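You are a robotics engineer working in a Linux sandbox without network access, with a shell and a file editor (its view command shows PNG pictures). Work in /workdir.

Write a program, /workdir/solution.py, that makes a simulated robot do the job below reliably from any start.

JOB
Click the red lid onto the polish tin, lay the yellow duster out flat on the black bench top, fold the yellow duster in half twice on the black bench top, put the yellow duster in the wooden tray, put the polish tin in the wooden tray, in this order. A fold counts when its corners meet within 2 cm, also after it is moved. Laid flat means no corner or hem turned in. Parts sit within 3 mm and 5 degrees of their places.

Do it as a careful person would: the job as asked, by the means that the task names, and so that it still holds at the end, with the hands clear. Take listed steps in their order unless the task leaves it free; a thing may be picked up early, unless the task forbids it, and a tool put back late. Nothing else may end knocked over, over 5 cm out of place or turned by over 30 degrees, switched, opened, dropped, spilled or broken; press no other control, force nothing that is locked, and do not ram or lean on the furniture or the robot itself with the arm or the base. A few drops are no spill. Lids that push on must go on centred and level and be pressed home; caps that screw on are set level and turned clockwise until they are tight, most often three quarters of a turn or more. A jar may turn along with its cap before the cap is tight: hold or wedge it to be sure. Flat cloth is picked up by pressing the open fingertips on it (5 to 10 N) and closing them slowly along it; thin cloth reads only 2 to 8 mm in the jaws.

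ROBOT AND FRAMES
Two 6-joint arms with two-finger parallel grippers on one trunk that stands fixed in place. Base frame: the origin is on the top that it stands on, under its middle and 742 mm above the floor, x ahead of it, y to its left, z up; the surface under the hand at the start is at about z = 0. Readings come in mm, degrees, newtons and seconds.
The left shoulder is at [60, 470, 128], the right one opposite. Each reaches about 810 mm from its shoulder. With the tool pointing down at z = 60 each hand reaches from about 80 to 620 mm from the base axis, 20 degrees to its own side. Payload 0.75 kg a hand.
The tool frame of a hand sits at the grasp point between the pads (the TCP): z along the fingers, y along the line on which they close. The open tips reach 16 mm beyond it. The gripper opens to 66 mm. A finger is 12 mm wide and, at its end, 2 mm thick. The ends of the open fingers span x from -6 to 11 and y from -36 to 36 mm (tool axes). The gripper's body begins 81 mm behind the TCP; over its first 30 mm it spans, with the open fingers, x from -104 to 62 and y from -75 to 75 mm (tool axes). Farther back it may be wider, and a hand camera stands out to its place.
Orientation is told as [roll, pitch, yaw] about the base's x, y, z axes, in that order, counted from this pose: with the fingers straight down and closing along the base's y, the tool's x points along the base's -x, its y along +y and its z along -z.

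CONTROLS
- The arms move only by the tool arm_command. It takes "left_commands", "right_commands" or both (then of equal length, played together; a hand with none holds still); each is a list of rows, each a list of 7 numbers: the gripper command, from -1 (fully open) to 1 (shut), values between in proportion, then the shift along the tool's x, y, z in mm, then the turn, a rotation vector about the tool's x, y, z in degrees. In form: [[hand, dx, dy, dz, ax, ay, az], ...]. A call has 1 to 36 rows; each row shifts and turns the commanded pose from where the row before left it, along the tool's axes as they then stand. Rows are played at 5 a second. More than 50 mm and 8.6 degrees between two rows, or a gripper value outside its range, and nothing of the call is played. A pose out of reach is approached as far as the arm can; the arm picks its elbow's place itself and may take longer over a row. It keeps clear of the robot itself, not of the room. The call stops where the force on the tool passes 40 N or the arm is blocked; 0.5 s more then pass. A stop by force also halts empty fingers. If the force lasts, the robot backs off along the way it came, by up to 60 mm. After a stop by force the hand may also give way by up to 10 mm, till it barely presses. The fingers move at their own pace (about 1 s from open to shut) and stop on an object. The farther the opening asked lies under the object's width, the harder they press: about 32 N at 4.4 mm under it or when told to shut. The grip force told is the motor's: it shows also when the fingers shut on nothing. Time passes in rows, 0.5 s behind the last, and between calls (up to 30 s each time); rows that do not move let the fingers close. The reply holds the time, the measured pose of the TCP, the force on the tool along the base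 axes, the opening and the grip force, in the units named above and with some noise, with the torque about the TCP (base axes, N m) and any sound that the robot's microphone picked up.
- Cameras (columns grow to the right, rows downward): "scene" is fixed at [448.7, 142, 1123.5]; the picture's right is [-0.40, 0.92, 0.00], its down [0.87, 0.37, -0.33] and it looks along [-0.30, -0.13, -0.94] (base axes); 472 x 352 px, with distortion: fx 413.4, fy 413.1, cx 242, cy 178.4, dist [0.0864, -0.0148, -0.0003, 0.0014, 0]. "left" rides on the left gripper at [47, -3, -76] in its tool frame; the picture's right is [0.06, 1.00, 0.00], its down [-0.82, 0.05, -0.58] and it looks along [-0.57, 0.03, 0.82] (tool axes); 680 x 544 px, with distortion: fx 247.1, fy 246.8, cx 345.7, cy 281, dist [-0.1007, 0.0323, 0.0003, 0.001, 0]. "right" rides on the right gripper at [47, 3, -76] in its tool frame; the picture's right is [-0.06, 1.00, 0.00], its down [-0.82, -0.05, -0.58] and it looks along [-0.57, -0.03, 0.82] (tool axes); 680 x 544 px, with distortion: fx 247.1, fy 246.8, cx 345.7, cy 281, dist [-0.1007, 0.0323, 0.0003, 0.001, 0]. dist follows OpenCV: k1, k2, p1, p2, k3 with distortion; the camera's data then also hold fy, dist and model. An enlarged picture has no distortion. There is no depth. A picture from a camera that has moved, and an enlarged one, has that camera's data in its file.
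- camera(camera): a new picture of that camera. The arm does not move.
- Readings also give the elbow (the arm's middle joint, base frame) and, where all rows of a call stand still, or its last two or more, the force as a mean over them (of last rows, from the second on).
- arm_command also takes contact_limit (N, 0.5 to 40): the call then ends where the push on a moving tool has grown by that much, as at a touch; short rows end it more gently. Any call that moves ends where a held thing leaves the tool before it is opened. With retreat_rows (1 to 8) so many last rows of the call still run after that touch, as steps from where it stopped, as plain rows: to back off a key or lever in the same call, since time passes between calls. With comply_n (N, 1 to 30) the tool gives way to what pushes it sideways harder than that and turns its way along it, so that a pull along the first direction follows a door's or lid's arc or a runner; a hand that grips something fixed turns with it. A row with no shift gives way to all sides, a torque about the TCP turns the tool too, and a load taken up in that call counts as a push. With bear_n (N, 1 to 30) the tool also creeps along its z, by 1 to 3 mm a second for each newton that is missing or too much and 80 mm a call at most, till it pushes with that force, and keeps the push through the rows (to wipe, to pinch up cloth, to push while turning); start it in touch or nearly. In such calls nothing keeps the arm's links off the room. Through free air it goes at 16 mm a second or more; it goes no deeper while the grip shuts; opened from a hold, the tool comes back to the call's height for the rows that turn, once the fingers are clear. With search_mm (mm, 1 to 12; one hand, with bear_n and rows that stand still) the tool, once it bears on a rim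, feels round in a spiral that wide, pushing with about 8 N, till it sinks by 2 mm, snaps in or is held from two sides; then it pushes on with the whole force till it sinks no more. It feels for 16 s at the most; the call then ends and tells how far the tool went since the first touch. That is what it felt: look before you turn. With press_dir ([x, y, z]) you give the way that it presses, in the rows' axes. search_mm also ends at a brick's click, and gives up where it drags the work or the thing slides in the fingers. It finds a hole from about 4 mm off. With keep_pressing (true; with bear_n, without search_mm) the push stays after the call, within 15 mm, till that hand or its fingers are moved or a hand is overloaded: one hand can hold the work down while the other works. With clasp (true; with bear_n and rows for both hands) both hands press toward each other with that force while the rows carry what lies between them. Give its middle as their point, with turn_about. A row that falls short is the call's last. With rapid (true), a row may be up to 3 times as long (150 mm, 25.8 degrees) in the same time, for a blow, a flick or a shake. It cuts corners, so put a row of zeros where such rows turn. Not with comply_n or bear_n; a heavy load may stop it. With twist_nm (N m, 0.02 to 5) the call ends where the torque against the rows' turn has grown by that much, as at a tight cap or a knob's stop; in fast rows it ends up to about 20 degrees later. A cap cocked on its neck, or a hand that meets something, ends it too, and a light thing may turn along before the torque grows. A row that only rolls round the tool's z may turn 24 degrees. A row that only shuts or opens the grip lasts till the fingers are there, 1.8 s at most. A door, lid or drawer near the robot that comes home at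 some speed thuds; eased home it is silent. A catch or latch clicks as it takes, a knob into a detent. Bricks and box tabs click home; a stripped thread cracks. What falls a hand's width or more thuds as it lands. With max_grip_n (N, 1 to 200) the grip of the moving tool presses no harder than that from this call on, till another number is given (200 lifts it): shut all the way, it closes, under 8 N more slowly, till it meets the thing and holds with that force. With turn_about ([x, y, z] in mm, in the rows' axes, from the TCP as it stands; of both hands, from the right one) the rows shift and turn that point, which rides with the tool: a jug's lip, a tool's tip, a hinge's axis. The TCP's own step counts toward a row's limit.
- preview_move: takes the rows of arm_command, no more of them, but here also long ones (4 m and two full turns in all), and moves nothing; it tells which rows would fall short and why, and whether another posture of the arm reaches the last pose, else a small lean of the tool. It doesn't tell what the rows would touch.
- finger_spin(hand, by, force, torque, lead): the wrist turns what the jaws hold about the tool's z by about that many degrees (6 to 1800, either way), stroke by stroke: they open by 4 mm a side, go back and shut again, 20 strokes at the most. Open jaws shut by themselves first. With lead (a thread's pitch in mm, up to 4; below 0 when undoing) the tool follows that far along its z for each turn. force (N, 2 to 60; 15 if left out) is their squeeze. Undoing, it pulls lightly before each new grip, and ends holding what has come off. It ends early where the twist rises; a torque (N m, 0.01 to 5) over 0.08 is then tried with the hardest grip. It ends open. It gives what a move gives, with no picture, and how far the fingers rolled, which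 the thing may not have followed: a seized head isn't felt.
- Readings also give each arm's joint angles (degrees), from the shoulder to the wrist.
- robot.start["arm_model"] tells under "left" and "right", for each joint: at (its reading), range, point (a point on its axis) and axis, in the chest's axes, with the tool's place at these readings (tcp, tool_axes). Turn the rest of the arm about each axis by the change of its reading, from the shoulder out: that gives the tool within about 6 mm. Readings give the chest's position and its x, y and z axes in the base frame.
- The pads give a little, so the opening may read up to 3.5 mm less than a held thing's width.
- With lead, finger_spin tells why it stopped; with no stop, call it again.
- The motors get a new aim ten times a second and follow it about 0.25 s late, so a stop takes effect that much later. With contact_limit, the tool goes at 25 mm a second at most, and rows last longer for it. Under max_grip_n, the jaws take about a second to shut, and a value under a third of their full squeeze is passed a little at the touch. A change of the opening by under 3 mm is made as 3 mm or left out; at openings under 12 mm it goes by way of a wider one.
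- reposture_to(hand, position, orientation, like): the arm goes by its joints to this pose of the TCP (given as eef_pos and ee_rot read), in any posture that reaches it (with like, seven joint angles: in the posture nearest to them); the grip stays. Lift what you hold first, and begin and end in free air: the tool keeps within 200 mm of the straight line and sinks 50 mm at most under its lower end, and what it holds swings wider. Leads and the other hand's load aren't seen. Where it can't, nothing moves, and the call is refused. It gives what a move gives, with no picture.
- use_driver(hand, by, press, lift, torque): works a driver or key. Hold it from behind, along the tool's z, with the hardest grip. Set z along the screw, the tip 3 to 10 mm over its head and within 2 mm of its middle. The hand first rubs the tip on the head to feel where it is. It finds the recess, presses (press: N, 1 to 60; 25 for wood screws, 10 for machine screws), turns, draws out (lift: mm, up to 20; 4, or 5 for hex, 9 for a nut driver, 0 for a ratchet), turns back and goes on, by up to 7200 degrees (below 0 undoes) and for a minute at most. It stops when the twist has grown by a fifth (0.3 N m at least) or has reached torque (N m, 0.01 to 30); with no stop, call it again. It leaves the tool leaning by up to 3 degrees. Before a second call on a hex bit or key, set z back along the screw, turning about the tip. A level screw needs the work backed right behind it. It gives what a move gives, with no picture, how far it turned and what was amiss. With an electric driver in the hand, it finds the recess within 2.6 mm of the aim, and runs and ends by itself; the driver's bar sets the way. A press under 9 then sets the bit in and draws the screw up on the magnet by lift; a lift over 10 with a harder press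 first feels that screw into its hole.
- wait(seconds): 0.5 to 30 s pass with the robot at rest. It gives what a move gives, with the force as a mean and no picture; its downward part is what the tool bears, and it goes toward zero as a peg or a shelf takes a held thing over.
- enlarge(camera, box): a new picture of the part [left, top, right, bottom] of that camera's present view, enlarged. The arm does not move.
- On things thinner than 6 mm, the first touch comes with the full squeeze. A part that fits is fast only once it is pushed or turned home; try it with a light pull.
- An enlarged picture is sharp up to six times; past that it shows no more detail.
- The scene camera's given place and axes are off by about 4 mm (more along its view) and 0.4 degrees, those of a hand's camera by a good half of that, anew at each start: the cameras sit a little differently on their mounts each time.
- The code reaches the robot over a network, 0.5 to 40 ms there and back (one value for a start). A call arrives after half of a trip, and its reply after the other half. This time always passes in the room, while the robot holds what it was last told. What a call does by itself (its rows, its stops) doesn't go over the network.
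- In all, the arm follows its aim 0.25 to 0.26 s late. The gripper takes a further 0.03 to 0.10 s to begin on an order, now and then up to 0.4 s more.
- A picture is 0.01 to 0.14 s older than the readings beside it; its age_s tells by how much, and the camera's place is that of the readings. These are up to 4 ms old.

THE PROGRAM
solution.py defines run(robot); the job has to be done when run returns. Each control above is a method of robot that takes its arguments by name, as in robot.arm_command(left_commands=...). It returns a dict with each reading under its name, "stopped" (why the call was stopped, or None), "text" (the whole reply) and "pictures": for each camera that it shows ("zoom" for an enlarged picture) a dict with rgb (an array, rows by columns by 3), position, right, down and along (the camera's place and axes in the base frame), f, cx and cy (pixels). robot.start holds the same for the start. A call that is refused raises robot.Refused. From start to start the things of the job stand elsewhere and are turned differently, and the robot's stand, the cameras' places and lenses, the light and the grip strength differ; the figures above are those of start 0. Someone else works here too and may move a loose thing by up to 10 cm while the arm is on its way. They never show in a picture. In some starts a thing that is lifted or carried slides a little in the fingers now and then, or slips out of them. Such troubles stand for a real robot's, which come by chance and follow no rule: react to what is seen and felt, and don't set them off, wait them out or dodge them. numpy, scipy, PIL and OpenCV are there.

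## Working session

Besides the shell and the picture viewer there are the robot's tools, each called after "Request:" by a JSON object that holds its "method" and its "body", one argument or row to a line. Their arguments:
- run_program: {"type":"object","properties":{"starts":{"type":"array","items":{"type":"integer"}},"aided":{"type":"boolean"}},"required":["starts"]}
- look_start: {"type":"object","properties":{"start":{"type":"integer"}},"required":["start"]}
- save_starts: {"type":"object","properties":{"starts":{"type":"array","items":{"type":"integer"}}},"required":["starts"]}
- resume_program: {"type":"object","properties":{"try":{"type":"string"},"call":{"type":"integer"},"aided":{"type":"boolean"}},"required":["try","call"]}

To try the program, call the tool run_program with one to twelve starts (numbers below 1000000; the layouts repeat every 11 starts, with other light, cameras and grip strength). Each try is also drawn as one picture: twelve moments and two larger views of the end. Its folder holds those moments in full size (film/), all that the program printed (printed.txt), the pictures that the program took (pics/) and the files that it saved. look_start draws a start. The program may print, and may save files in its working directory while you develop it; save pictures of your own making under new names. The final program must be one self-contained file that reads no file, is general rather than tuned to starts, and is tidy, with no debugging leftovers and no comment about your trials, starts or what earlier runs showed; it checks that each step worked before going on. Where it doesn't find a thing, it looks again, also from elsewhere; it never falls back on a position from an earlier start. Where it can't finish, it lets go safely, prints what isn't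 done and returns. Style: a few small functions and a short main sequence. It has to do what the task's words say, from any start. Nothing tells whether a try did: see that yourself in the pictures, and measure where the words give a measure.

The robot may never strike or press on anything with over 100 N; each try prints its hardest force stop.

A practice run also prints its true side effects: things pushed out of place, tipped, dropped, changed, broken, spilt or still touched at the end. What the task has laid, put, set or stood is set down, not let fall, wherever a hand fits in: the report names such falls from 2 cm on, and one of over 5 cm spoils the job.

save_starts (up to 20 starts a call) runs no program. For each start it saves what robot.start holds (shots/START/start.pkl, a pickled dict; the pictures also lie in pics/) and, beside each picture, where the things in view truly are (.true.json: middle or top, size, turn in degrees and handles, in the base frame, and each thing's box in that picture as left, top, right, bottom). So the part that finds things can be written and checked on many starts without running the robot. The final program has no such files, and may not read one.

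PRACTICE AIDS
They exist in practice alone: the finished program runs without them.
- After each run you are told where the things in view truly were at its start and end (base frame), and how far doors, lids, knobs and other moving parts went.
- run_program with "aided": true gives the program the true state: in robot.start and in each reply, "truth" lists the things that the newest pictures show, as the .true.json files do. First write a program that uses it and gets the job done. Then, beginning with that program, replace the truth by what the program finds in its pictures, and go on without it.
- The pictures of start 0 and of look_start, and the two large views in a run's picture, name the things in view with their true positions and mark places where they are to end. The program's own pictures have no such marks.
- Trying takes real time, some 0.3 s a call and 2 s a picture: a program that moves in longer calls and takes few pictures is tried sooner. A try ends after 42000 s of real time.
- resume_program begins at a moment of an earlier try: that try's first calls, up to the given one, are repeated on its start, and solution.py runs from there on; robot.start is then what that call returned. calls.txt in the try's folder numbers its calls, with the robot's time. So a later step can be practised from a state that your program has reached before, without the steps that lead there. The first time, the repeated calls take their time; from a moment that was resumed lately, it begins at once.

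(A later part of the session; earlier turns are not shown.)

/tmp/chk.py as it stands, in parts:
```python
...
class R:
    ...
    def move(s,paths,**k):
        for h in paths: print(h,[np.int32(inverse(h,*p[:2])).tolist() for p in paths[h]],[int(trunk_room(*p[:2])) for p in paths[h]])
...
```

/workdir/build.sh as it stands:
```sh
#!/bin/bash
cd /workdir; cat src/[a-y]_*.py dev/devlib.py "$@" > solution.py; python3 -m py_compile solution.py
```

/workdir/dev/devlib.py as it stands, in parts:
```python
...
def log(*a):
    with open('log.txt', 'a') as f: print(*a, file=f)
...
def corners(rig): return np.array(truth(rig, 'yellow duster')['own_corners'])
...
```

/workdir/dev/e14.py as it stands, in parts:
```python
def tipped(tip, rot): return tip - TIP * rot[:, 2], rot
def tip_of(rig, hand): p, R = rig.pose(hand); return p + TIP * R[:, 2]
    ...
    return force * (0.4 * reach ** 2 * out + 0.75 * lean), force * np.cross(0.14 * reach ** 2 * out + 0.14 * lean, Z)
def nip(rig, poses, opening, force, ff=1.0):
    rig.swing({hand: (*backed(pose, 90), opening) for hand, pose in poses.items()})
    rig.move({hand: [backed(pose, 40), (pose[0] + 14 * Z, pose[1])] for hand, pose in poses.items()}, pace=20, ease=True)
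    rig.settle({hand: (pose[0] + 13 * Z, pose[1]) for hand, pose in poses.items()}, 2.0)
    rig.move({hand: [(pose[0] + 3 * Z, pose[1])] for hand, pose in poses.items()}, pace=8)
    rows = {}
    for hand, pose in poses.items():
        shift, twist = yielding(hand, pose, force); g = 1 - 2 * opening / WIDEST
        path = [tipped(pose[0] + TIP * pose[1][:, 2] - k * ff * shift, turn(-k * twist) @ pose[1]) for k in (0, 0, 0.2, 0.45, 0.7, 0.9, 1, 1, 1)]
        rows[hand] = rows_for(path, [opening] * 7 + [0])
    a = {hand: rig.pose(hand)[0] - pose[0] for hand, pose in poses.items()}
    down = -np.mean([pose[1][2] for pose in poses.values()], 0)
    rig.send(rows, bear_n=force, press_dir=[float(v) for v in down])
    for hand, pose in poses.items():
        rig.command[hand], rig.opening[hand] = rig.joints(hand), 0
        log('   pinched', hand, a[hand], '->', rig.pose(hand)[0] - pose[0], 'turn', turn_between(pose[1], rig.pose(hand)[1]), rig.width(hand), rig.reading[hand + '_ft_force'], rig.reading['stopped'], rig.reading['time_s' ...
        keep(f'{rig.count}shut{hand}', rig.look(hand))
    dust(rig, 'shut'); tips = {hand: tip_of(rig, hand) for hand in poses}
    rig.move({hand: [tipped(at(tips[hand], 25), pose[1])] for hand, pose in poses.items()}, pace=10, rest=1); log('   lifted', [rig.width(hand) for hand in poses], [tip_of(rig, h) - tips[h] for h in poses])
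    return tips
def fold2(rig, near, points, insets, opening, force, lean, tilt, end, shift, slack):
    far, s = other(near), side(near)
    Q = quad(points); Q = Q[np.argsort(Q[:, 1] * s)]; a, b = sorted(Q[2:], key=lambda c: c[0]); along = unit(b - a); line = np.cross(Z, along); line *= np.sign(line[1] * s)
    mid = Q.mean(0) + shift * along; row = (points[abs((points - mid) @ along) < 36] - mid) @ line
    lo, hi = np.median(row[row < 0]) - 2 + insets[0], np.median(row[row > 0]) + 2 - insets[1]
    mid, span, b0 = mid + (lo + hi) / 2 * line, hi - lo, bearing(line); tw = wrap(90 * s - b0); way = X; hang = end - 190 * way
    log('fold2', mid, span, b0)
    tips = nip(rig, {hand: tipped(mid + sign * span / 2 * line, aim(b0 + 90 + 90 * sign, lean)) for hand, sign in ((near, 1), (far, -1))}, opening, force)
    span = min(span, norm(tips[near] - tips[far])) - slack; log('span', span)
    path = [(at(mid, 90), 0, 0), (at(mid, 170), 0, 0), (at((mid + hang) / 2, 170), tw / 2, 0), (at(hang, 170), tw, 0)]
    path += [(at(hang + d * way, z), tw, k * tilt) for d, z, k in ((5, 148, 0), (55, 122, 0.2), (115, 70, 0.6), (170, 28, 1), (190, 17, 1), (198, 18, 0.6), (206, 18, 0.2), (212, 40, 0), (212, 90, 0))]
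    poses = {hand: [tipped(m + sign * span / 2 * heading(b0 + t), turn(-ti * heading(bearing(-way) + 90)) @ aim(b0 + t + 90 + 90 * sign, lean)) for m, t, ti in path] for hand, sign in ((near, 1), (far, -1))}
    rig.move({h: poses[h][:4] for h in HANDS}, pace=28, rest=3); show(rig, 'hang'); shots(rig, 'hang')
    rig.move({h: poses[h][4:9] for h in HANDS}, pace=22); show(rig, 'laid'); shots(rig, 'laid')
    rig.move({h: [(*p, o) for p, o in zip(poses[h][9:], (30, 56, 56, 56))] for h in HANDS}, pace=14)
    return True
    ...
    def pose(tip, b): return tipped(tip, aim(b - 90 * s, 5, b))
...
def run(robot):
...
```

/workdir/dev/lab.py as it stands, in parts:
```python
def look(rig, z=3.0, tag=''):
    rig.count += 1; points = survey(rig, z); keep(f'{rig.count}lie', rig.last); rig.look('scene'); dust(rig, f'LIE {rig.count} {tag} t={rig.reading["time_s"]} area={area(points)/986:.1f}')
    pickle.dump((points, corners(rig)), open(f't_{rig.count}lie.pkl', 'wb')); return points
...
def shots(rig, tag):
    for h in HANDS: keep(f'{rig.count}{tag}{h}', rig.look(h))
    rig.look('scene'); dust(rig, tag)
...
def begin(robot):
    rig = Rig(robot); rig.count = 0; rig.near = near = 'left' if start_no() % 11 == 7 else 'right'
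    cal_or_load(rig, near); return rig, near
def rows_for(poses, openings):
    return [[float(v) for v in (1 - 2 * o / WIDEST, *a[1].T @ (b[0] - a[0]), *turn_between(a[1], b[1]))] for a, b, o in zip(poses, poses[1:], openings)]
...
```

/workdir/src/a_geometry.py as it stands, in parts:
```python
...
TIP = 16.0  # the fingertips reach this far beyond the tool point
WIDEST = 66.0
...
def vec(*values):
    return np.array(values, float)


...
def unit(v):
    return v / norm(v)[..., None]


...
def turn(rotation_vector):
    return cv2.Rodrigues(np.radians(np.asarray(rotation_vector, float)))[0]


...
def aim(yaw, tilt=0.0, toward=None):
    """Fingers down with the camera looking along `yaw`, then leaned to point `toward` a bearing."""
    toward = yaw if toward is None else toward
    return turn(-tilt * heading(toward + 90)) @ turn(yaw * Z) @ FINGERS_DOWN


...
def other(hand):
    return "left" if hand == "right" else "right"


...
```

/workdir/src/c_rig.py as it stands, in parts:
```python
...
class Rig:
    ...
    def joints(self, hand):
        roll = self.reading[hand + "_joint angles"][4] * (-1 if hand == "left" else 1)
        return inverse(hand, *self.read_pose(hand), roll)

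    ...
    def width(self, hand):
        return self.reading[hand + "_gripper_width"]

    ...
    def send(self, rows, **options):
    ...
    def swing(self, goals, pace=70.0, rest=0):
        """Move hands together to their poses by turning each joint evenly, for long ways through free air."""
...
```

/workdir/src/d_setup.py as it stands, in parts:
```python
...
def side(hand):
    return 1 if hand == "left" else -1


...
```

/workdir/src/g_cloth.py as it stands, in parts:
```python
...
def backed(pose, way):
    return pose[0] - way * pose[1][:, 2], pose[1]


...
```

View /workdir/v/a.png

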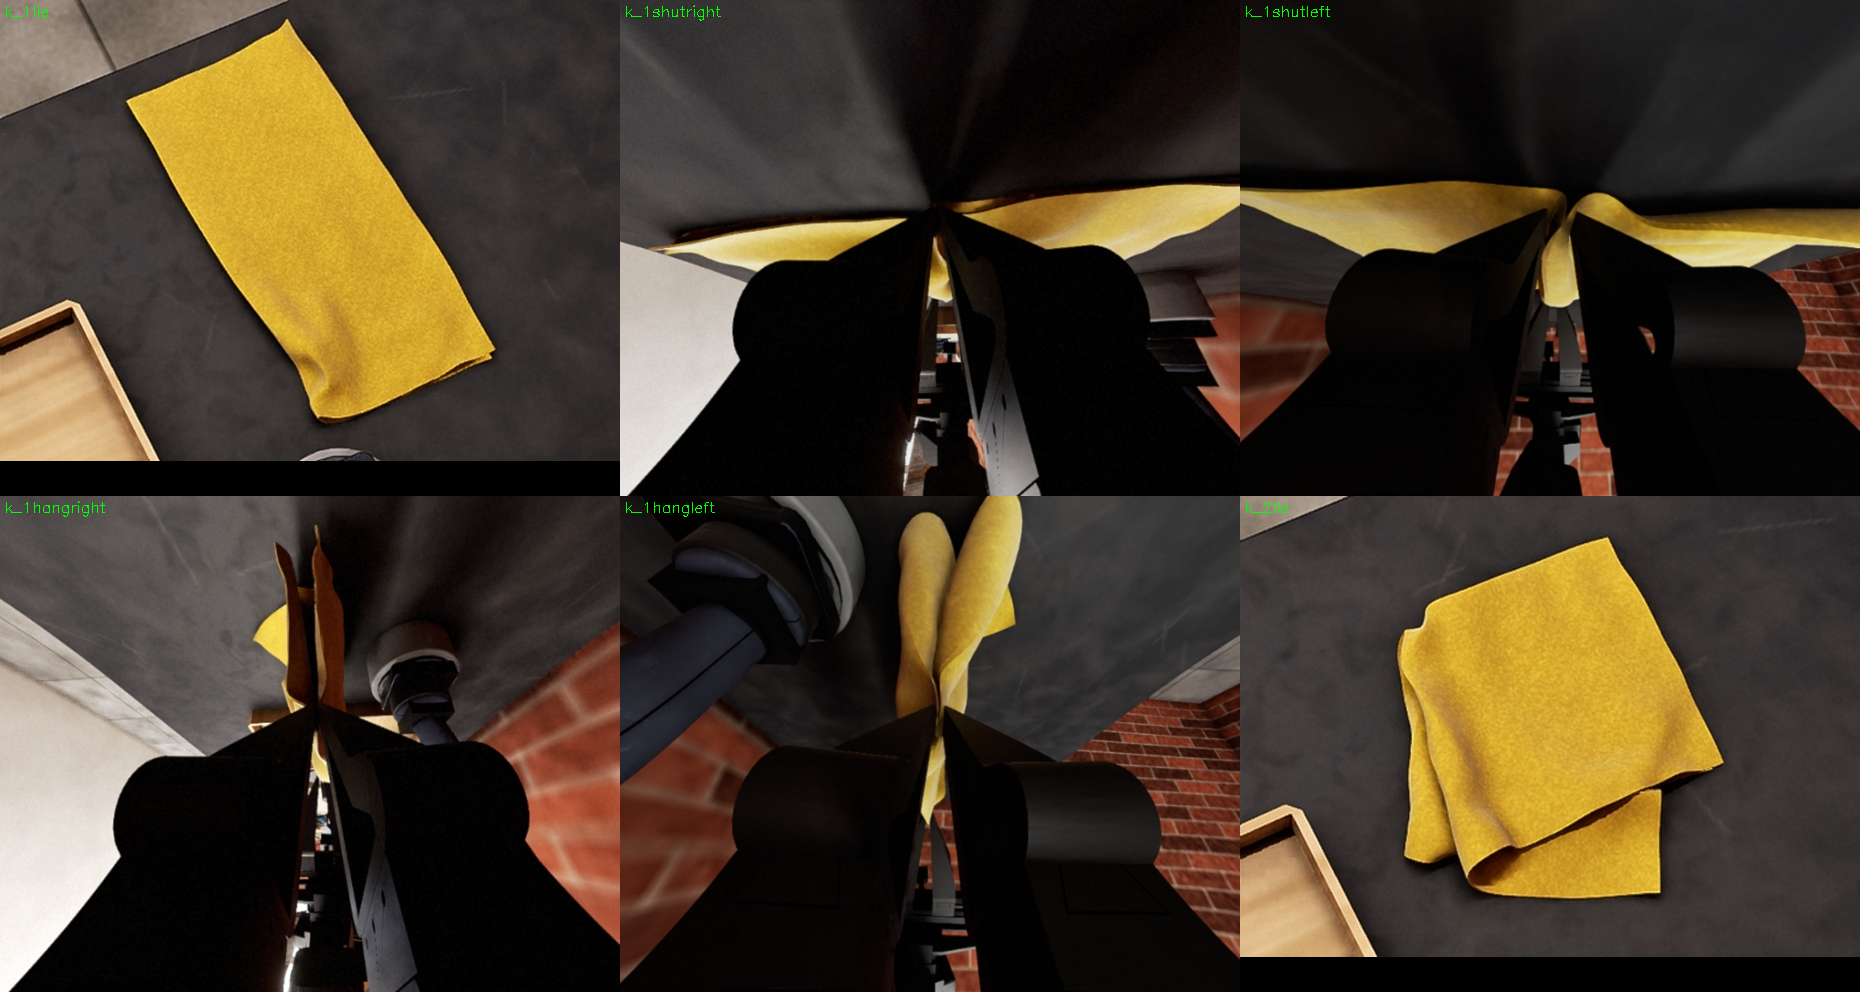

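```bash
cd /workdir && cat dev/e10.py dev/e11.py dev/e12.py; for r in 017 019 020; do echo == $r; cut -c1-220 runs/${r}_start6/log.txt; done
```

```text
def nip2(rig, hand, pose, opening, force, step):
    g = lambda o: 1 - 2 * o / WIDEST
    rig.swing({hand: (*backed(pose, 60), opening)})
    rig.move({hand: [backed(pose, 10)]}, pace=25, ease=True)
    rows = [[g(opening), 0, 0, 0, 0, 0, 0]] * 4 + ([[g(o), 0.01, 0, 0, 0, 0, 0] for o in np.arange(opening - step, 0, -step)] if step else []) + [[1, 0, 0, 0, 0, 0, 0]]
    t = rig.reading['time_s']
    rig.send({hand: rows}, bear_n=force, press_dir=[float(v) for v in -pose[1][2]]); rig.command[hand], rig.opening[hand] = rig.joints(hand), 0
    w, e, dt = rig.width(hand), rig.pose(hand)[0] - pose[0], rig.reading['time_s'] - t
    rig.move({hand: [(rig.pose(hand)[0] + 22 * Z, pose[1])]}, pace=12, rest=1); rig.count += 1; keep(f'{rig.count}{hand}_{opening}_{force}_{step}', rig.look(hand))
    log('nip', hand, opening, force, step, 'w', w, rig.width(hand), 'err', e, 'dt', round(dt, 1), 'real', int(time.time() - T0))
    rig.move({hand: [(pose[0] + 10 * Z, pose[1])]}, pace=12); rig.grip({hand: WIDEST}); rig.move({hand: [backed(pose, 70)]})
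def run(robot):
    rig, near = begin(robot); far, s = other(near), side(near)
    for x, params in ((230, (66, 10, 3)), (335, (40, 10, 3)), (135, (66, 10, 0)), (240, (50, 16, 3)), (320, (50, 5, 3))):
        points = look(rig); row = points[abs(points[:, 0] - x) < 20]
        nip2(rig, near, leaned(near, vec(x, row[:, 1].min() + 16, 0), 90, 90, 28), *params)
    look(rig)
def run(robot):
    rig, near = begin(robot); far, s = other(near), side(near)
    points = look(rig); Q = quad(points); log('quad', Q)
    edges = {hand: pair.mean(0) for hand, pair in zip((far, near), np.split(Q[np.argsort(Q[:, 1] * s)], 2))}
    for hand, sign in ((far, -1), (near, 1)):
        row = points[abs(points[:, 0] - edges[hand][0]) < 40]; edges[hand][1] = s * sign * np.median((row[:, 1] * s * sign)[row[:, 1] * s * sign > (row[:, 1] * s * sign).mean()])
    midfold(rig, near, edges, 12, 60, 28, vec(160, 65 * s, 0), 90 * s, -X, {far: 0, near: 180}, 15, 20)
    tray = find_tray(rig.scene)
    to_tray(rig, near, look(rig, 6), tray, 48, 14)
    look(rig, 10)
def run(robot):
    rig, near = begin(robot); far, s = other(near), side(near)
    points = look(rig); hand = near
    for x, reach in ((230, 36), (135, 26)):
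        row = points[abs(points[:, 0] - x) < 12]; rig.count += 1
        poses = sweep_pinch(rig, hand, vec(x, row[:, 1].min() - 2, 0), Y, 0, reach, 4)
        keep(f'{rig.count}shut', rig.look(hand)); dust(rig, 'shut')
        rig.move({hand: [(poses[-1][0] + 50 * Z + 10 * Y, poses[-1][1])]}, pace=15, rest=1); keep(f'{rig.count}up', rig.look(hand)); dust(rig, f'up w={rig.width(hand)}')
        rig.move({hand: [(poses[-1][0] + 6 * Z - 8 * Y, poses[-1][1])]}, pace=15); drop(rig, {hand: (poses[-1][0] + 6 * Z - 8 * Y, poses[-1][1])}, -0.7 * Y)
        points = look(rig)
    Q = quad(points); c = max(Q, key=lambda c: c[0] - c[1])
    for lean in (0, 30):
        pose = leaned(hand, at(c + vec(-30, 26, 0), 0), 90, 90, lean)
        rig.swing({hand: (*backed(pose, 60), 0)}); rig.move({hand: [backed(pose, 8)]}, pace=20, ease=True)
        for force in (4, 10, 20, 28):
            for way in (-1, 1):
                rig.look(hand); before, p0 = corners(rig)[2:], rig.pose(hand)[0]
                step = [float(v) for v in pose[1].T @ (way * 5 * X)]
                rig.send({hand: [[1, 0, 0, 0, 0, 0, 0]] * 3 + [[1, *step, 0, 0, 0]] * 4}, bear_n=force, press_dir=[float(v) for v in -pose[1][2]], keep_pressing=True)
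                rig.look(hand); log('rub', lean, force, way, 'hand', rig.pose(hand)[0] - p0, 'z', round(rig.pose(hand)[0][2] - pose[0][2], 1), 'corners', np.int32(corners(rig)[2:] - before).tolist(), rig.reading[hand + '_ft_force'], rig.reading['stopped'])
        rig.command[hand] = rig.joints(hand); rig.move({hand: [backed(rig.pose(hand), 60)]})
    look(rig)
== 017
   duster LIE 1  t=326.4 area=48.4 [[66, -170, 4], [71, -176, 4], [385, -154, 18], [381, -157, 9]] open 0.49 top 24.0
nip right 66 10 3 w 9.9 9.6 err [-0.9  5.5  4.1] dt 6.5 real 366
   duster LIE 3  t=343.6 area=45.8 [[84, -174, 4], [92, -181, 4], [360, -168, 15], [357, -167, 9]] open 0.47 top 26.0
nip right 40 10 3 w 2.2 2.2 err [-0.8  0.7  4.3] dt 4.9 real 474
   duster LIE 5  t=359.6 area=45.7 [[84, -174, 4], [92, -181, 4], [355, -159, 3], [365, -160, 7]] open 0.47 top 26.0
nip right 66 10 0 w 3.9 3.8 err [0.8 4.8 5.5] dt 2.9 real 565
   duster LIE 7  t=373.4 area=46.5 [[87, -176, 2], [96, -177, 2], [357, -160, 3], [368, -160, 6]] open 0.47 top 26.0
nip right 50 16 3 w 9.2 3.1 err [-2.4  0.2  4.3] dt 4.9 real 662
   duster LIE 9  t=389.9 area=46.1 [[87, -179, 6], [104, -191, 1], [364, -166, 8], [362, -166, 6]] open 0.48 top 27.0
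nip right 50 5 3 w 1.9 1.9 err [5.1 0.4 4.2] dt 4.9 real 749
   duster LIE 11  t=405.8 area=46.4 [[87, -178, 6], [103, -191, 2], [357, -163, 6], [365, -162, 7]] open 0.48 top 24.0
== 019
   duster LIE 1  t=326.4 area=48.4 [[66, -170, 4], [71, -176, 4], [385, -154, 18], [381, -157, 9]] open 0.49 top 24.0
sweep right 36 4 8 err [-2.  -6.4 -2.9] [ 0.7  0.3 -0.4] w 7.2 None
   duster shut [[71, -172, 2], [76, -176, 3], [382, -156, 17], [375, -159, 9]] open 0.48 top 24.0
   duster up w=2.4 [[78, -170, 10], [83, -174, 13], [380, -149, 23], [371, -155, 13]] open 0.44 top 61.0
   duster LIE 3  t=341.8 area=48.4 [[72, -170, 4], [78, -175, 4], [381, -154, 17], [375, -156, 10]] open 0.49 top 24.0
sweep right 26 4 8 err [-1.  -0.8 -2.7] [-0.5 -0.3  0. ] w 4.0 None
   duster shut [[72, -164, 2], [83, -165, 2], [382, -154, 18], [376, -156, 10]] open 0.48 top 24.0
   duster up w=2.2 [[64, -161, 6], [99, -159, 22], [375, -158, 17], [370, -161, 8]] open 0.48 top 62.0
   duster LIE 5  t=358.9 area=48.5 [[63, -162, 3], [82, -167, 2], [376, -159, 17], [372, -160, 9]] open 0.5 top 23.0
rub 0 4 -1 hand [-13.8   1.8  -6.6] z 2.0 corners [[-14, -3, -5], [-13, 0, -4]] [5.6, 4.5, 7.8] None
rub 0 4 1 hand [ 5.6  2.  -0.2] z 1.8 corners [[6, 3, 1], [6, 2, 0]] [-6.0, -3.5, 7.3] None
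rub 0 10 -1 hand [-4.8 -0.4  0.1] z 1.8 corners [[-6, -1, -1], [-5, -1, 0]] [7.2, 3.9, 10.4] None
rub 0 10 1 hand [ 4.7  2.6 -0.1] z 1.8 corners [[5, 3, 1], [5, 3, 0]] [-7.1, -4.1, 13.5] None
rub 0 20 -1 hand [0.4 0.8 0. ] z 1.8 corners [[0, 1, 0], [0, 1, 0]] [7.2, 4.3, 17.6] None
rub 0 20 1 hand [3.3 3.  0. ] z 1.8 corners [[4, 4, 1], [4, 3, -1]] [-7.7, -6.5, 23.7] None
rub 0 28 -1 hand [1.8 1.5 0.1] z 1.9 corners [[2, 4, 1], [2, 2, -1]] [9.6, 5.3, 26.1] None
rub 0 28 1 hand [ 1.4  1.5 -0.3] z 1.7 corners [[2, 1, 1], [1, 1, 0]] [-9.2, -8.8, 32.8] None
rub 30 4 -1 hand [-9.2  6.6 -2.4] z 6.7 corners [[-9, 4, 0], [-10, 4, -2]] [7.3, 2.6, 5.3] None
rub 30 4 1 hand [ 6.2  1.7 -0.6] z 6.1 corners [[5, 2, 0], [6, 4, -1]] [-6.4, -3.8, 6.6] None
rub 30 10 -1 hand [-3.1  0.2 -0.1] z 6.1 corners [[-3, 0, 0], [-4, -1, 1]] [6.8, 3.3, 9.5] None
rub 30 10 1 hand [ 5.   4.2 -0. ] z 6.0 corners [[4, 5, 0], [6, 5, 0]] [-6.4, -4.0, 14.0] None
rub 30 20 -1 hand [ 1.   1.  -0.2] z 5.8 corners [[1, 0, 1], [1, 2, 1]] [7.2, 4.0, 15.6] None
rub 30 20 1 hand [3.7 4.1 0. ] z 5.8 corners [[4, 5, -1], [4, 5, -1]] [-8.9, -7.5, 24.8] None
rub 30 28 -1 hand [ 2.6  2.1 -0.1] z 5.7 corners [[2, 2, 1], [3, 3, 1]] [9.2, 5.1, 24.7] None
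rub 30 28 1 hand [ 2.7  2.6 -0.2] z 5.4 corners [[2, 3, 0], [3, 3, -1]] [-12.4, -9.4, 34.6] None
   duster LIE 6  t=401.9 area=49.1 [[64, -161, 4], [82, -170, 1], [374, -159, 21], [371, -166, 8]] open 0.49 top 21.0
== 020
   duster LIE 1  t=326.4 area=48.4 [[66, -170, 4], [71, -176, 4], [385, -154, 18], [381, -157, 9]] open 0.49 top 24.0
nip 66 20 0 w 8.2 err [2.3 8.  6. ] [ 0.8 -2.5 -0.5] dt 3.1 [-4.2, -1.5, 22.5] None moved [[35, -15, -2], [37, -14, -2], [-25, -9, -4], [-25, -8, -1]]
    up w 4.5 [[19, -13, 0], [22, -14, -1], [-37, -19, -1], [-36, -20, 0]] real 54
    after [[-15, 16, 1], [-10, 13, -1], [-23, -7, 0], [-23, -10, 1]]
nip 50 20 0 w 4.0 err [-1.4 12.5  5.6] [ 0.5 -2.7 -0.9] dt 3.1 [-3.3, -11.0, 25.1] None moved [[23, 3, -2], [28, 8, 0], [-13, -6, -1], [-13, -5, 1]]
    up w 3.9 [[30, -14, 1], [38, -8, 1], [-14, -8, -1], [-14, -6, 0]] real 129
    after [[0, 20, 0], [7, 20, -3], [-18, -6, -1], [-18, -5, 0]]
nip 40 20 0 w 11.5 err [ 2.8 -0.3  4.2] [ 0.5 -0.8  0.6] dt 1.9 [-3.9, -4.7, 11.4] None moved [[0, 0, 0], [0, 0, 0], [-13, -5, -4], [-11, -6, -4]]
    up w 1.3 [[0, 0, 0], [0, 0, 0], [-37, -3, 2], [-9, -8, 3]] real 204
    after [[0, 0, 0], [0, 1, 0], [-6, -2, -6], [-18, -12, 7]]
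nip 66 20 5 w 6.0 err [13.2 12.1  4.7] [ 1.8 -2.9 -0.1] dt 14.1 [-0.5, -6.1, 24.6] None moved [[27, -4, 1], [38, -13, 0], [-28, -5, 3], [-25, 2, 0]]
    up w 4.0 [[17, -2, 1], [26, -13, 0], [-37, -17, 3], [-34, -11, -1]] real 354
    after [[14, 8, 2], [23, -3, 0], [5, 12, 3], [8, 17, -1]]
nip 50 26 0 w 4.3 err [14.4 12.   4.4] [ 2.5 -3.2 -0.1] dt 6.4 [-2.1, -8.1, 31.4] None moved [[2, -3, -1], [-1, -2, 0], [-6, 10, 1], [-12, 10, 1]]
    up w 3.4 [[0, -2, 0], [-3, -1, 0], [-24, -8, 5], [-30, -6, -4]] real 531
    after [[2, -3, 0], [-1, -2, 0], [16, 16, -1], [13, 14, 2]]
   duster LIE 7  t=404.6 area=47.8 [[69, -130, 7], [93, -148, 1], [363, -137, 4], [352, -140, 12]] open 0.49 top 26.0
```

```bash
cd /workdir && for r in 016 018 021 022 023; do echo == $r; grep -v "^hang t\|^laid t\|^up t" runs/${r}_start6/log.txt | cut -c1-200; done; nproc; python3 -c "import mujoco" 
```

```text
== 016
   duster LIE 1  t=291.5 area=98.2 [[403, 7, 1], [90, 22, 1], [82, -293, 16], [383, -308, 1]] open 0.99 top 16.0
midfold {'right': array([ 228.3, -288. ,    0. ]), 'left': array([242.5,   4.4,   0. ])} [array([-68.6,  36. ,  77.5,   0. ,  66.5,  24.2]), array([-87.9,  46.3,  36.2,   0. ,  55.4, -87.9]), array([-
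   pinched left [-0.5 -1.7  6.2] -> [ 0.4 -4.   2.5] turn [-0.2 -1.6 -0.3] 2.1 [-0.2, 1.0, 12.1] None 301.0
   pinched right [ 0.3 -1.1  0.9] -> [1.7 0.  1. ] turn [-0.2 -0.3  0.8] 3.8 [1.2, 2.0, 11.6] None 307.2
   lifted [2.1, 2.5]
   duster up [[239, 14, 16], [237, 11, 14], [220, -303, 32], [229, -299, 32]] open 0.08 top 182.0
   duster hang [[75, -252, 25], [79, -255, 23], [393, -246, 35], [389, -235, 34]] open 0.1 top 184.0
   duster laid [[71, -169, 5], [77, -175, 6], [391, -159, 19], [387, -162, 9]] open 0.48 top 25.0
   duster LIE 2  t=325.4 area=48.4 [[66, -170, 4], [71, -176, 4], [385, -154, 18], [381, -157, 9]] open 0.49 top 24.0
quad [[  72.9  -32.6    0. ]
 [  72.3 -176.1    0. ]
 [ 389.2 -159.4    0. ]
 [ 376.3   -8.     0. ]]
midfold {'right': array([ 230.1, -153.8,    0. ]), 'left': array([225.2, -34.3,   0. ])} [array([-68.2,  27.3,  98.6, -18.9,  28.7,  34. ]), array([-55.6,  28.4,  62.1, -16.8,  66.7,  38. ]), array([-
   pinched left [ 2.2 -3.9  7.1] -> [ 3.  -9.1  7.1] turn [-0.5 -2.2  0. ] 1.9 [-2.7, 6.0, 10.3] None 333.4
   pinched right [2.4 1.8 6.5] -> [0.8 5.6 6.1] turn [ 0.4 -0.8 -0.8] 2.7 [-3.1, -2.9, 8.4] None 339.6
   lifted [1.8, 2.7]
   duster up [[138, -47, 8], [212, -173, 25], [264, -138, 27], [308, -72, 11]] open 0.18 top 179.0
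   duster hang [[246, -7, 7], [343, -165, 23], [363, -136, 27], [373, -68, 10]] open 0.16 top 184.0
   duster laid [[195, 1, 4], [277, -167, 7], [285, -150, 17], [333, -8, 19]] open 0.29 top 56.0
   duster LIE 3  t=356.6 area=30.4 [[196, 2, 5], [276, -168, 7], [285, -150, 17], [335, -3, 14]] open 0.32 top 55.0
to tray [149.5 -42.8   0. ] -116.19856986658868
   pinched left [-1.  -0.6  4.1] -> [ 0.1 -3.3  3.4] turn [-0.9 -1.1 -0.2] 5.0 [1.3, -5.0, 11.9] None 366.0
   lifted [4.3]
== 018
   duster LIE 1  t=326.4 area=48.4 [[66, -170, 4], [71, -176, 4], [385, -154, 18], [381, -157, 9]] open 0.49 top 24.0
quad [[  72.5  -33.5    0. ]
 [  72.3 -176.1    0. ]
 [ 389.2 -159.4    0. ]
 [ 376.3   -8.     0. ]]
midfold {'right': array([ 230.1, -152.8,    0. ]), 'left': array([225. , -35.7,   0. ])} [array([-68.3,  27.5,  98.3, -18.7,  28.8,  33.6]), array([-55.7,  28.7,  61.7, -16.7,  66.9,  37.8]), array([-
   pinched left [-1.8  0.9  7.4] -> [ -2.  -10.6   6.7] turn [-0.  -1.7  0.5] 3.4 [-1.8, 3.1, 11.2] None 344.0
   pinched right [2.1 0.7 6.1] -> [0.9 6.5 6.1] turn [ 0.5 -1.2 -0.7] 4.2 [-2.7, -0.3, 11.0] None 358.8
   lifted [3.1, 2.9]
   duster up [[167, -90, 7], [223, -175, 36], [264, -157, 32], [271, -53, 10]] open 0.13 top 185.0
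   duster hang [[282, -67, 5], [340, -170, 35], [384, -150, 35], [354, -64, 8]] open 0.12 top 188.0
   duster laid [[224, -64, 1], [256, -180, 4], [288, -152, 5], [314, -37, 11]] open 0.29 top 33.0
   duster LIE 2  t=376.4 area=29.3 [[224, -64, 1], [258, -180, 6], [286, -154, 4], [315, -38, 11]] open 0.31 top 31.0
to tray [ 133.1 -101.     0. ] -1.5346445220645668
   pinched left [-0.2  0.6  4.4] -> [ 1.3 -3.4  2.4] turn [ 0.3  0.1 -0.1] 3.8 [1.3, -6.7, 13.4] None 390.2
   lifted [3.6]
   duster up [[222, -112, 6], [180, -163, 76], [257, -150, 99], [229, -74, 12]] open 0.13 top 211.0
   duster hang [[41, 147, 7], [55, 247, 74], [16, 242, 88], [42, 117, 7]] open 0.16 top 225.0
   duster laid [[37, 149, 7], [37, 286, 7], [-29, 268, 7], [44, 116, 7]] open 0.2 top 65.0
spread t=407.1 real=796 left p=[ 72.7 220.7  29.1] z=[0.0, -0.0, -1.0] F=[0.6, -1.1, 6.4] w=65.2 q=[-86.5  -6.2 139.1  -1.4  46.7  93.9] 
   duster spread [[29, 135, 7], [39, 267, 12], [-23, 264, 9], [34, 106, 7]] open 0.21 top 58.0
   duster LIE 3  t=412.5 area=21.9 [[29, 135, 7], [39, 271, 7], [-27, 266, 9], [34, 106, 7]] open 0.22 top 61.0
== 021
   duster LIE 1  t=326.4 area=48.4 [[66, -170, 4], [71, -176, 4], [385, -154, 18], [381, -157, 9]] open 0.49 top 24.0
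quad [[  72.5  -33.5    0. ]
 [  72.3 -176.1    0. ]
 [ 389.2 -159.4    0. ]
 [ 376.3   -8.     0. ]]
midfold {'right': array([ 230.2, -159.5,    0. ]), 'left': array([224.9, -27.8,   0. ])} [array([-67.9,  26.4, 100.3, -19.7,  28.1,  35.1]), array([-50.8,  23.6,  69.9, -19.1,  65.4,  44. ]), array([-
   pinched left [-0.9 -0.8  8.2] -> [  2.3 -14.1   6.3] turn [-0.6 -2.4 -0.3] 6.1 [-3.3, 6.1, 23.0] None 341.0
   pinched right [0.7 1.6 4.3] -> [-0.7  8.7  3.7] turn [ 0.2 -0.9 -0.2] 3.0 [-4.3, -1.8, 18.2] None 341.0
   duster shut [[105, -177, 2], [110, -180, 3], [356, -167, 9], [356, -163, 6]] open 0.38 top 30.0
   lifted [3.1, 2.5]
   duster up [[213, -159, 8], [209, -184, 44], [244, -174, 40], [238, -168, 37]] open 0.08 top 179.0
   duster hang [[355, -113, 10], [347, -146, 45], [383, -131, 43], [379, -128, 41]] open 0.08 top 182.0
   duster laid [[314, -118, 1], [273, -151, 7], [295, -136, 16], [294, -134, 13]] open 0.24 top 33.0
   duster LIE 2  t=359.0 area=25.8 [[315, -118, 1], [274, -152, 5], [295, -138, 14], [294, -136, 11]] open 0.28 top 25.0
to tray [143.  -61.7   0. ] -91.55575999111613
sweep left 48 7 14 err [-27.2  -5.   -4.2] [ 0.1 -1.9  1.7] w 10.0 None
   duster shut [[317, -118, 1], [277, -153, 6], [292, -139, 14], [297, -135, 12]] open 0.27 top 28.0
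   duster up [[319, -90, 1], [249, -141, 34], [293, -104, 33], [298, -104, 11]] open 0.12 top 183.0
   duster hang [[195, 215, 7], [118, 171, 46], [127, 194, 50], [178, 197, 18]] open 0.13 top 206.0
   duster laid [[175, 246, 7], [8, 183, 10], [40, 168, 37], [153, 217, 17]] open 0.26 top 55.0
   duster LIE 3  t=386.1 area=28.2 [[149, 244, 7], [-18, 180, 7], [35, 169, 35], [127, 217, 18]] open 0.28 top 53.0
== 022
variant 0
   duster LIE 1  t=326.5 area=48.4 [[66, -170, 4], [71, -176, 4], [385, -154, 18], [381, -157, 9]] open 0.49 top 24.0
fold2 [227.4 -91.5   0. ] 123.72097730119182 -86.98619420505153
reach [[True, True, True, True, True, True, True, True, True, True], [True, True, True, True, True, True, True, True, True, True]] [273, 327]
   pinched left [-0.9 -0.7  8.6] -> [  0.6 -13.6   6.8] turn [-0.5 -2.2  0.1] 7.9 [-3.6, 4.9, 22.3] None 342.5
   pinched right [0.5 2.8 6.5] -> [-3.3 11.2  6.2] turn [-0.1 -1.5 -0.4] 6.9 [-6.1, -5.5, 23.7] None 342.5
   duster shut [[91, -170, 3], [97, -174, 3], [352, -167, 9], [355, -162, 7]] open 0.4 top 37.0
   lifted [4.3, 2.7]
   duster hang [[130, -202, 5], [155, -206, 3], [321, -184, 14], [330, -176, 8]] open 0.33 top 99.0
   duster laid [[183, -196, 3], [203, -190, 4], [211, -189, 1], [198, -187, 1]] open 0.25 top 28.0
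   duster LIE 2  t=356.5 area=25.6 [[194, -200, 3], [214, -194, 4], [233, -194, 1], [210, -192, 1]] open 0.27 top 29.0
   pinched left [-0.4 -3.6  9.6] -> [  1.9 -13.2   4. ] turn [1.2 0.4 0.1] 7.6 [-1.5, 2.8, 17.6] None 367.9
   duster shut [[179, -185, 3], [199, -181, 3], [220, -184, 1], [196, -179, 1]] open 0.24 top 36.0
   lifted [6.1]
slide [207.6 -42.1   0. ] [132.9 107.    0. ]
slide1 t=372.3 real=420 left p=[133.7  84.5  86.7] z=[0.0, -0.09, -1.0] F=[1.9, -6.5, -0.2] w=3.8 q=[-78.3   8.3 107.6  -2.3  58.8 -80.1] 
   duster  [[53, 4, 2], [71, -3, 2], [103, -33, 1], [77, -18, 1]] open 0.21 top 103.0
slide2 t=373.6 real=437 left p=[130.4 155.9  89.1] z=[0.01, -0.1, -1.0] F=[0.6, -6.4, 0.4] w=3.8 q=[-76.2  -4.1 122.9  -2.6  55.7 -77.6] 
   duster  [[35, 73, 18], [53, 67, 12], [82, 40, 1], [59, 56, 1]] open 0.22 top 105.0
slide3 t=375.2 real=459 left p=[129.6 215.9  43.8] z=[0.0, -0.1, -1.0] F=[0.3, -5.4, -1.5] w=3.8 q=[-73.   -9.1 138.9  -3.4  44.6 -73.3] 
   duster  [[35, 125, 16], [52, 114, 18], [81, 89, 34], [57, 106, 29]] open 0.24 top 60.0
slide4 t=376.6 real=475 left p=[126.1 275.1  38.2] z=[0.0, -0.1, -0.99] F=[0.9, -4.7, 0.3] w=3.8 q=[-68.7 -19.4 150.   -4.1  43.8 -69. ] 
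   duster  [[31, 180, 11], [47, 171, 9], [77, 134, 7], [52, 157, 7]] open 0.25 top 54.0
   duster LIE 3  t=381.8 area=27.4 [[30, 180, 12], [47, 170, 9], [77, 134, 7], [52, 157, 7]] open 0.28 top 41.0
== 023
variant 1
   duster LIE 1  t=326.4 area=48.4 [[66, -170, 4], [71, -176, 4], [385, -154, 18], [381, -157, 9]] open 0.49 top 24.0
fold2 [227.4 -91.5   0. ] 123.72097730119182 -86.98619420505153
reach [[True, True, True, True, True, True, True, True, True, True], [True, True, True, True, True, True, True, True, True, True]] [218, 242]
   pinched left [-1.2  0.1  7.9] -> [  0.8 -13.8   6.7] turn [-0.5 -2.3  0.4] 3.1 [-3.0, 4.9, 22.7] None 342.5
   pinched right [0.7 3.3 6.4] -> [-4.6 12.6  6.2] turn [-0.1 -1.6 -0.6] 7.0 [-5.7, -3.0, 24.5] None 342.5
   duster shut [[91, -171, 3], [98, -175, 3], [352, -166, 10], [355, -161, 7]] open 0.38 top 32.0
   lifted [2.9, 2.5]
   duster hang [[106, -83, 4], [101, -150, 33], [139, -139, 35], [170, -65, 8]] open 0.13 top 181.0
   duster laid [[131, -55, 9], [175, -148, 1], [185, -126, 1], [212, -70, 1]] open 0.26 top 38.0
   duster LIE 2  t=357.0 area=27.1 [[134, -45, 9], [170, -139, 1], [183, -118, 1], [215, -64, 1]] open 0.29 top 38.0
   pinched left [-0.3 -1.2  3.9] -> [ 1.7 -7.   3.7] turn [ 0.  -0.   0.2] 8.5 [-1.9, 2.6, 17.5] None 366.4
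   duster shut [[135, -23, 7], [168, -118, 1], [182, -102, 1], [218, -50, 1]] open 0.26 top 42.0
   lifted [3.4]
slide [260.6  14.6   0. ] [132.9 107.    0. ]
slide1 t=370.7 real=450 left p=[133.4  85.8  69.8] z=[0.0, -0.08, -1.0] F=[1.0, -6.9, -1.4] w=3.4 q=[-78.3  10.1 108.7  -2.2  56.8 -79.8] 
   duster  [[60, -11, 8], [140, -64, 1], [145, -39, 1], [140, 24, 1]] open 0.25 top 79.0
slide2 t=372.1 real=471 left p=[132.7 153.2  71. ] z=[0.01, -0.09, -1.0] F=[0.9, -5.9, -0.8] w=3.4 q=[-75.9  -1.6 123.9  -2.6  52.4 -77.8] 
   duster  [[47, 51, 2], [96, 3, 1], [119, 20, 1], [112, 74, 4]] open 0.24 top 85.0
slide3 t=373.4 real=490 left p=[130.4 211.8  44. ] z=[0.0, -0.1, -1.0] F=[0.5, -5.4, -1.3] w=3.4 q=[-73.   -8.4 138.   -3.4  44.7 -73.9] 
   duster  [[38, 103, 33], [92, 66, 12], [110, 82, 13], [92, 108, 14]] open 0.25 top 56.0
slide4 t=375.0 real=511 left p=[126.3 274.9  38.3] z=[0.01, -0.1, -0.99] F=[0.1, -2.4, -0.6] w=3.4 q=[-68.8 -19.4 149.9  -3.9  43.8 -69.2] 
   duster  [[35, 157, 11], [84, 117, 7], [106, 128, 7], [90, 167, 9]] open 0.27 top 51.0
   duster LIE 3  t=380.2 area=28.0 [[35, 157, 11], [84, 118, 7], [106, 128, 7], [90, 167, 9]] open 0.28 top 36.0
2
```

```bash
cd /workdir && python3 - <<'E'
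s = open('dev/e14.py').read()
head = s[:s.index('def run(robot)')]
head = head.replace("def nip(rig, poses, opening, force, ff=1.0):", "def nip(rig, poses, opening, force, ff=1.0, squeeze=200):")
head = head.replace("press_dir=[float(v) for v in down])", "press_dir=[float(v) for v in down], max_grip_n=squeeze)")
head = head.replace("rig.width(hand), rig.reading[hand + '_ft_force'], rig.reading['stopped']", "rig.width(hand), rig.reading[hand + '_grip_force'], rig.reading[hand + '_ft_force'], rig.reading['stopped']")
head = head.replace("end, shift, slack):", "end, shift, slack, squeeze):").replace("}, opening, force)\n    span", "}, opening, force, 1.0, squeeze)\n    span")
head = head.replace("shots(rig, 'hang')\n", "shots(rig, 'hang')\n    if np.ptp(corners(rig)[:, :2], axis=0).max() > 70: return False\n")
open('dev/lab2.py', 'w').write(head)
open('dev/e15.py', 'w').write('''def run(robot):
    rig, near = begin(robot); far, s = other(near), side(near)
    v = (int(os.getcwd().split('/')[-1][:3]) - 25) % 3; log('variant', v)
    points = pickle.load(open('/workdir/runs/024_start6/t_1lie.pkl', 'rb'))[0]
    if fold2(rig, near, points, (20, 20), 62, 16, 32, 35, vec(300, 65 * s, 0), 0, 3, (8, 5, 13)[v]): look(rig, 6)
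''')
E
./build.sh dev/lab.py dev/lab2.py dev/e15.py; grep -n "squeeze" dev/lab2.py | cut -c1-150
```

```text
7:def nip(rig, poses, opening, force, ff=1.0, squeeze=200):
19:    rig.send(rows, bear_n=force, press_dir=[float(v) for v in down], max_grip_n=squeeze)
27:def fold2(rig, near, points, insets, opening, force, lean, tilt, end, shift, slack, squeeze):
34:    tips = nip(rig, {hand: tipped(mid + sign * span / 2 * line, aim(b0 + 90 + 90 * sign, lean)) for hand, sign in ((near, 1), (far, -1))}, opening,
```

Request:
{"method": "resume_program", "body": {
  "try": "016_start6",
  "call": 266,
  "aided": true
}}

```text
start 6: the program ran to its end; ended at 345 s after 15 calls; force stops 0; side effects: po cloth is still touched; picture: runs/025_start6/film.png
truly, at the start (base frame, mm): polish tin middle [251.0, -212.0, 18.0], turned 168.0 degrees; polish tin lid middle [300.0, -333.0, 7.0], turned -88.0 degrees; yellow duster middle [-196.0, -110.0, 25.0], its own corners [[-164.0, -148.0, 1.0], [-145.0, -19.0, 2.0], [-147.0, -116.0, 59.0], [-212.0, -218.0, 7.0]], 18% lying open; black bench top top [90.0, -100.0, 0.0], turned 90.0 degrees; wooden tray top [73.0, 220.0, 6.0], turned 91.0 degrees
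truly, at the end (base frame, mm): polish tin middle [303.0, -550.0, 18.0], turned 94.0 degrees; polish tin lid middle [303.0, -550.0, 33.0], turned -140.0 degrees; yellow duster middle [115.0, -40.0, 75.0], its own corners [[73.0, -29.0, 7.0], [109.0, -144.0, 26.0], [142.0, -131.0, 28.0], [190.0, -26.0, 10.0]], 13% lying open; black bench top top [90.0, -100.0, 0.0], turned 90.0 degrees; wooden tray top [73.0, 220.0, 6.0], turned 91.0 degrees; wooden tray middle [73.0, 220.0, 14.0], turned 91.0 degrees
```

```bash
cd /workdir && cut -c1-220 runs/025_start6/log.txt
```

```text
variant 0
fold2 [227.5 -93.5   0. ] 119.72097730119182 -86.98619420505153
   pinched right [1.4 2.4 6. ] -> [-4.   3.   5.7] turn [-0.3 -0.2 -0.4] 2.5 9.1 [-4.8, -0.5, 18.4] None 339.9
   pinched left [-0.5 -0.4  8.1] -> [ 1.4 -2.7  7.2] turn [-0.6 -1.3 -0.3] 12.8 7.3 [-0.5, -1.1, 17.8] None 339.9
   duster shut [[94, -168, 3], [97, -169, 4], [371, -148, 10], [377, -136, 8]] open 0.43 top 31.0
   lifted [2.5, 12.0] [array([ -1.6, -10.8,   4.5]), array([-0.8,  8.1,  0.1])]
span 110.54641138173704
hang t=345.2 real=161 left p=[109.5   0.4 171.4] z=[-0.01, -0.49, -0.87] F=[0.5, -7.7, 0.4] w=11.8 q=[-81.5   4.4 100.7  -7.8  45.6  11.2] 
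hang t=345.2 real=161 right p=[ 112.6 -130.8  180.9] z=[0.01, 0.53, -0.85] F=[2.6, 5.2, 1.1] w=2.5 q=[ 76.  -21.1 126.   12.5  44.6 -15.4] 
   duster hang [[73, -29, 7], [109, -144, 26], [142, -131, 28], [190, -26, 10]] open 0.13 top 181.0
```

```bash
cd /workdir && cat > dev/e16.py <<'E'
def heights(rig, hand, opening):
    p, R = rig.pose(hand)
    return vec(*[min((p + R @ vec(x, y * (opening / 2 + 1), TIP))[2] for x in (-6, 6)) for y in (-1, 1)])
def vcurve(rig, hand, pose, opening, force, rolls):
    rig.swing({hand: (*backed(pose, 60), opening)}); rig.move({hand: [(pose[0] + 12 * Z, pose[1])]}, pace=20, ease=True); rig.move({hand: [(pose[0] + 4 * Z, pose[1])]}, pace=8)
    axis = unit(np.cross(pose[1][:, 1], Z)); last = 0; g = 1 - 2 * opening / WIDEST; tip = pose[0] + TIP * pose[1][:, 2]
    for i, roll in enumerate(rolls):
        a, b = [tipped(tip, turn(r * axis) @ pose[1]) for r in (last, roll)]; last = roll
        rig.send({hand: rows_for([a, b, b, b] + [b] * 3 * (i == 0), [opening] * 6)}, bear_n=force, press_dir=[float(v) for v in -pose[1][2]], keep_pressing=True)
        h = heights(rig, hand, opening); log('roll', roll, 'force', force, 'h', np.round(h, 2).tolist(), 'diff', round(h[1] - h[0], 2), rig.reading[hand + '_ft_force'], rig.reading[hand + '_torque'], 'slide', tip_of(rig, hand) - tip, rig.reading['time_s'])
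    rig.command[hand] = rig.joints(hand); rig.move({hand: [backed(rig.pose(hand), 40)]}); log('after lift', tip_of(rig, hand) - tip)
def run(robot):
    rig, near = begin(robot); far, s = other(near), side(near)
    vcurve(rig, near, tipped(vec(227.5, -150, 0), aim(93, 32)), 62, 10, (4, 3, 2, 1, 0, -1, -2, -3, -4, -2, 0, 2))
    vcurve(rig, near, tipped(vec(227.5, -130, 0), aim(63, 0)), 62, 10, (3, 2, 1, 0, -1, -2, -3))
    vcurve(rig, near, tipped(vec(227.5, -230, 0), aim(63, 0)), 62, 10, (3, 1, 0, -1, -3))
E
./build.sh dev/lab.py dev/lab2.py dev/e16.py
```

```text
(no output)
```

Request:
{"method": "resume_program", "body": {
  "try": "016_start6",
  "call": 266,
  "aided": true
}}

```text
start 6: the program ran to its end; ended at 368 s after 37 calls; force stops 0; side effects: none; picture: runs/026_start6/film.png
truly, at the start (base frame, mm): polish tin middle [251.0, -212.0, 18.0], turned 168.0 degrees; polish tin lid middle [300.0, -333.0, 7.0], turned -88.0 degrees; yellow duster middle [-196.0, -110.0, 25.0], its own corners [[-164.0, -148.0, 1.0], [-145.0, -19.0, 2.0], [-147.0, -116.0, 59.0], [-212.0, -218.0, 7.0]], 18% lying open; black bench top top [90.0, -100.0, 0.0], turned 90.0 degrees; wooden tray top [73.0, 220.0, 6.0], turned 91.0 degrees
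truly, at the end (base frame, mm): polish tin lid middle [303.0, -550.0, 33.0], turned -140.0 degrees; yellow duster middle [222.0, -100.0, 3.0], its own corners [[62.0, -171.0, 4.0], [67.0, -177.0, 4.0], [382.0, -163.0, 18.0], [377.0, -166.0, 9.0]], 50% lying open; black bench top top [90.0, -100.0, 0.0], turned 90.0 degrees; wooden tray top [73.0, 220.0, 6.0], turned 91.0 degrees; wooden tray middle [73.0, 220.0, 14.0], turned 91.0 degrees
```

```bash
cd /workdir && cut -c1-220 runs/026_start6/log.txt
```

```text
roll 4 force 10 h [3.73, 6.78] diff 3.05 [-1.8, -0.9, 9.4] [0.08, -0.47, -0.04] slide [3.1 3.5 8.5] 332.4
roll 3 force 10 h [3.62, 6.02] diff 2.4 [0.3, -1.1, 11.5] [-0.04, -0.27, -0.04] slide [3.8 4.6 8.1] 333.6
roll 2 force 10 h [3.63, 4.9] diff 1.27 [0.4, -0.1, 10.4] [-0.02, -0.27, -0.06] slide [5.  5.7 7.5] 334.7
roll 1 force 10 h [3.79, 3.85] diff 0.06 [1.3, -0.4, 10.0] [-0.02, -0.16, 0.0] slide [5.2 6.5 7.1] 335.8
roll 0 force 10 h [4.04, 3.42] diff -0.61 [1.6, 0.0, 13.9] [-0.1, 0.38, 0.14] slide [5.3 6.6 7. ] 336.9
roll -1 force 10 h [4.76, 3.49] diff -1.27 [3.0, 2.5, 9.2] [0.05, 0.39, 0.03] slide [5.1 6.2 7.4] 338.0
roll -2 force 10 h [5.7, 3.31] diff -2.39 [2.5, -1.7, 13.4] [-0.09, 0.61, 0.17] slide [5.3 6.6 7.8] 339.1
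roll -3 force 10 h [6.74, 3.33] diff -3.41 [2.4, -0.4, 12.5] [-0.05, 0.58, 0.08] slide [5.5 6.8 8.3] 340.2
roll -4 force 10 h [8.21, 3.41] diff -4.8 [2.6, 0.1, 12.8] [-0.07, 0.49, 0.09] slide [5.5 7.6 9.1] 341.4
roll -2 force 10 h [6.55, 3.42] diff -3.13 [-0.8, -1.3, 10.3] [-0.02, 0.25, 0.01] slide [3.5 5.9 8.3] 342.5
roll 0 force 10 h [4.39, 3.4] diff -0.98 [-0.9, -1.6, 12.0] [-0.08, 0.25, 0.04] slide [3.5 5.7 7.2] 343.6
roll 2 force 10 h [3.64, 3.97] diff 0.33 [-3.0, -3.4, 11.1] [0.0, -0.45, -0.12] slide [3.2 5.3 7.1] 344.7
after lift [  2.8 -22.2  28.5]
roll 3 force 10 h [1.33, 4.39] diff 3.06 [-0.9, 0.2, 9.3] [-0.2, -0.41, 0.05] slide [-2.4  2.6  2.9] 350.9
roll 2 force 10 h [1.3, 3.92] diff 2.62 [-0.1, -0.2, 12.4] [-0.38, -0.2, -0.03] slide [-2.1  2.7  2.7] 352.0
roll 1 force 10 h [1.62, 3.13] diff 1.51 [-0.5, -1.0, 9.8] [-0.19, -0.21, 0.08] slide [-2.1  2.7  2.4] 353.1
roll 0 force 10 h [1.51, 1.48] diff -0.03 [-2.7, -4.0, 12.2] [-0.24, -0.15, 0.09] slide [-1.8  2.7  1.6] 354.2
roll -1 force 10 h [1.91, 1.11] diff -0.8 [-1.8, -4.7, 11.9] [0.16, 0.31, 0.04] slide [-1.7  2.6  1.6] 355.3
roll -2 force 10 h [2.71, 1.13] diff -1.58 [1.6, -0.9, 13.6] [0.12, 0.48, 0.16] slide [-1.7  2.8  2. ] 356.4
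roll -3 force 10 h [3.54, 0.85] diff -2.69 [0.7, -1.8, 13.5] [0.04, 0.5, 0.06] slide [-1.9  2.9  2.2] 357.6
after lift [-6.4 -3.  31.7]
roll 3 force 10 h [-0.3, 2.73] diff 3.04 [-1.4, 0.2, 1.7] [0.01, -0.18, 0.02] slide [-1.4  0.6  1.2] 363.3
roll 1 force 10 h [-0.58, 0.7] diff 1.28 [-4.6, -4.5, 21.7] [-0.51, -0.35, -0.27] slide [-0.8  0.2  0.1] 364.4
roll 0 force 10 h [-0.53, -0.13] diff 0.4 [-1.4, -1.0, 8.0] [-0.12, -0.06, -0.07] slide [-1.1  0.1 -0.3] 365.6
roll -1 force 10 h [0.25, -0.57] diff -0.83 [-0.3, -2.7, 18.0] [0.1, 0.65, 0.21] slide [-0.7  0.4 -0.2] 366.7
roll -3 force 10 h [2.47, -0.58] diff -3.04 [-1.7, -2.6, 8.5] [0.2, 0.29, 0.13] slide [-0.8  0.1  1. ] 367.8
after lift [-3.3 -1.6 34.7]
```

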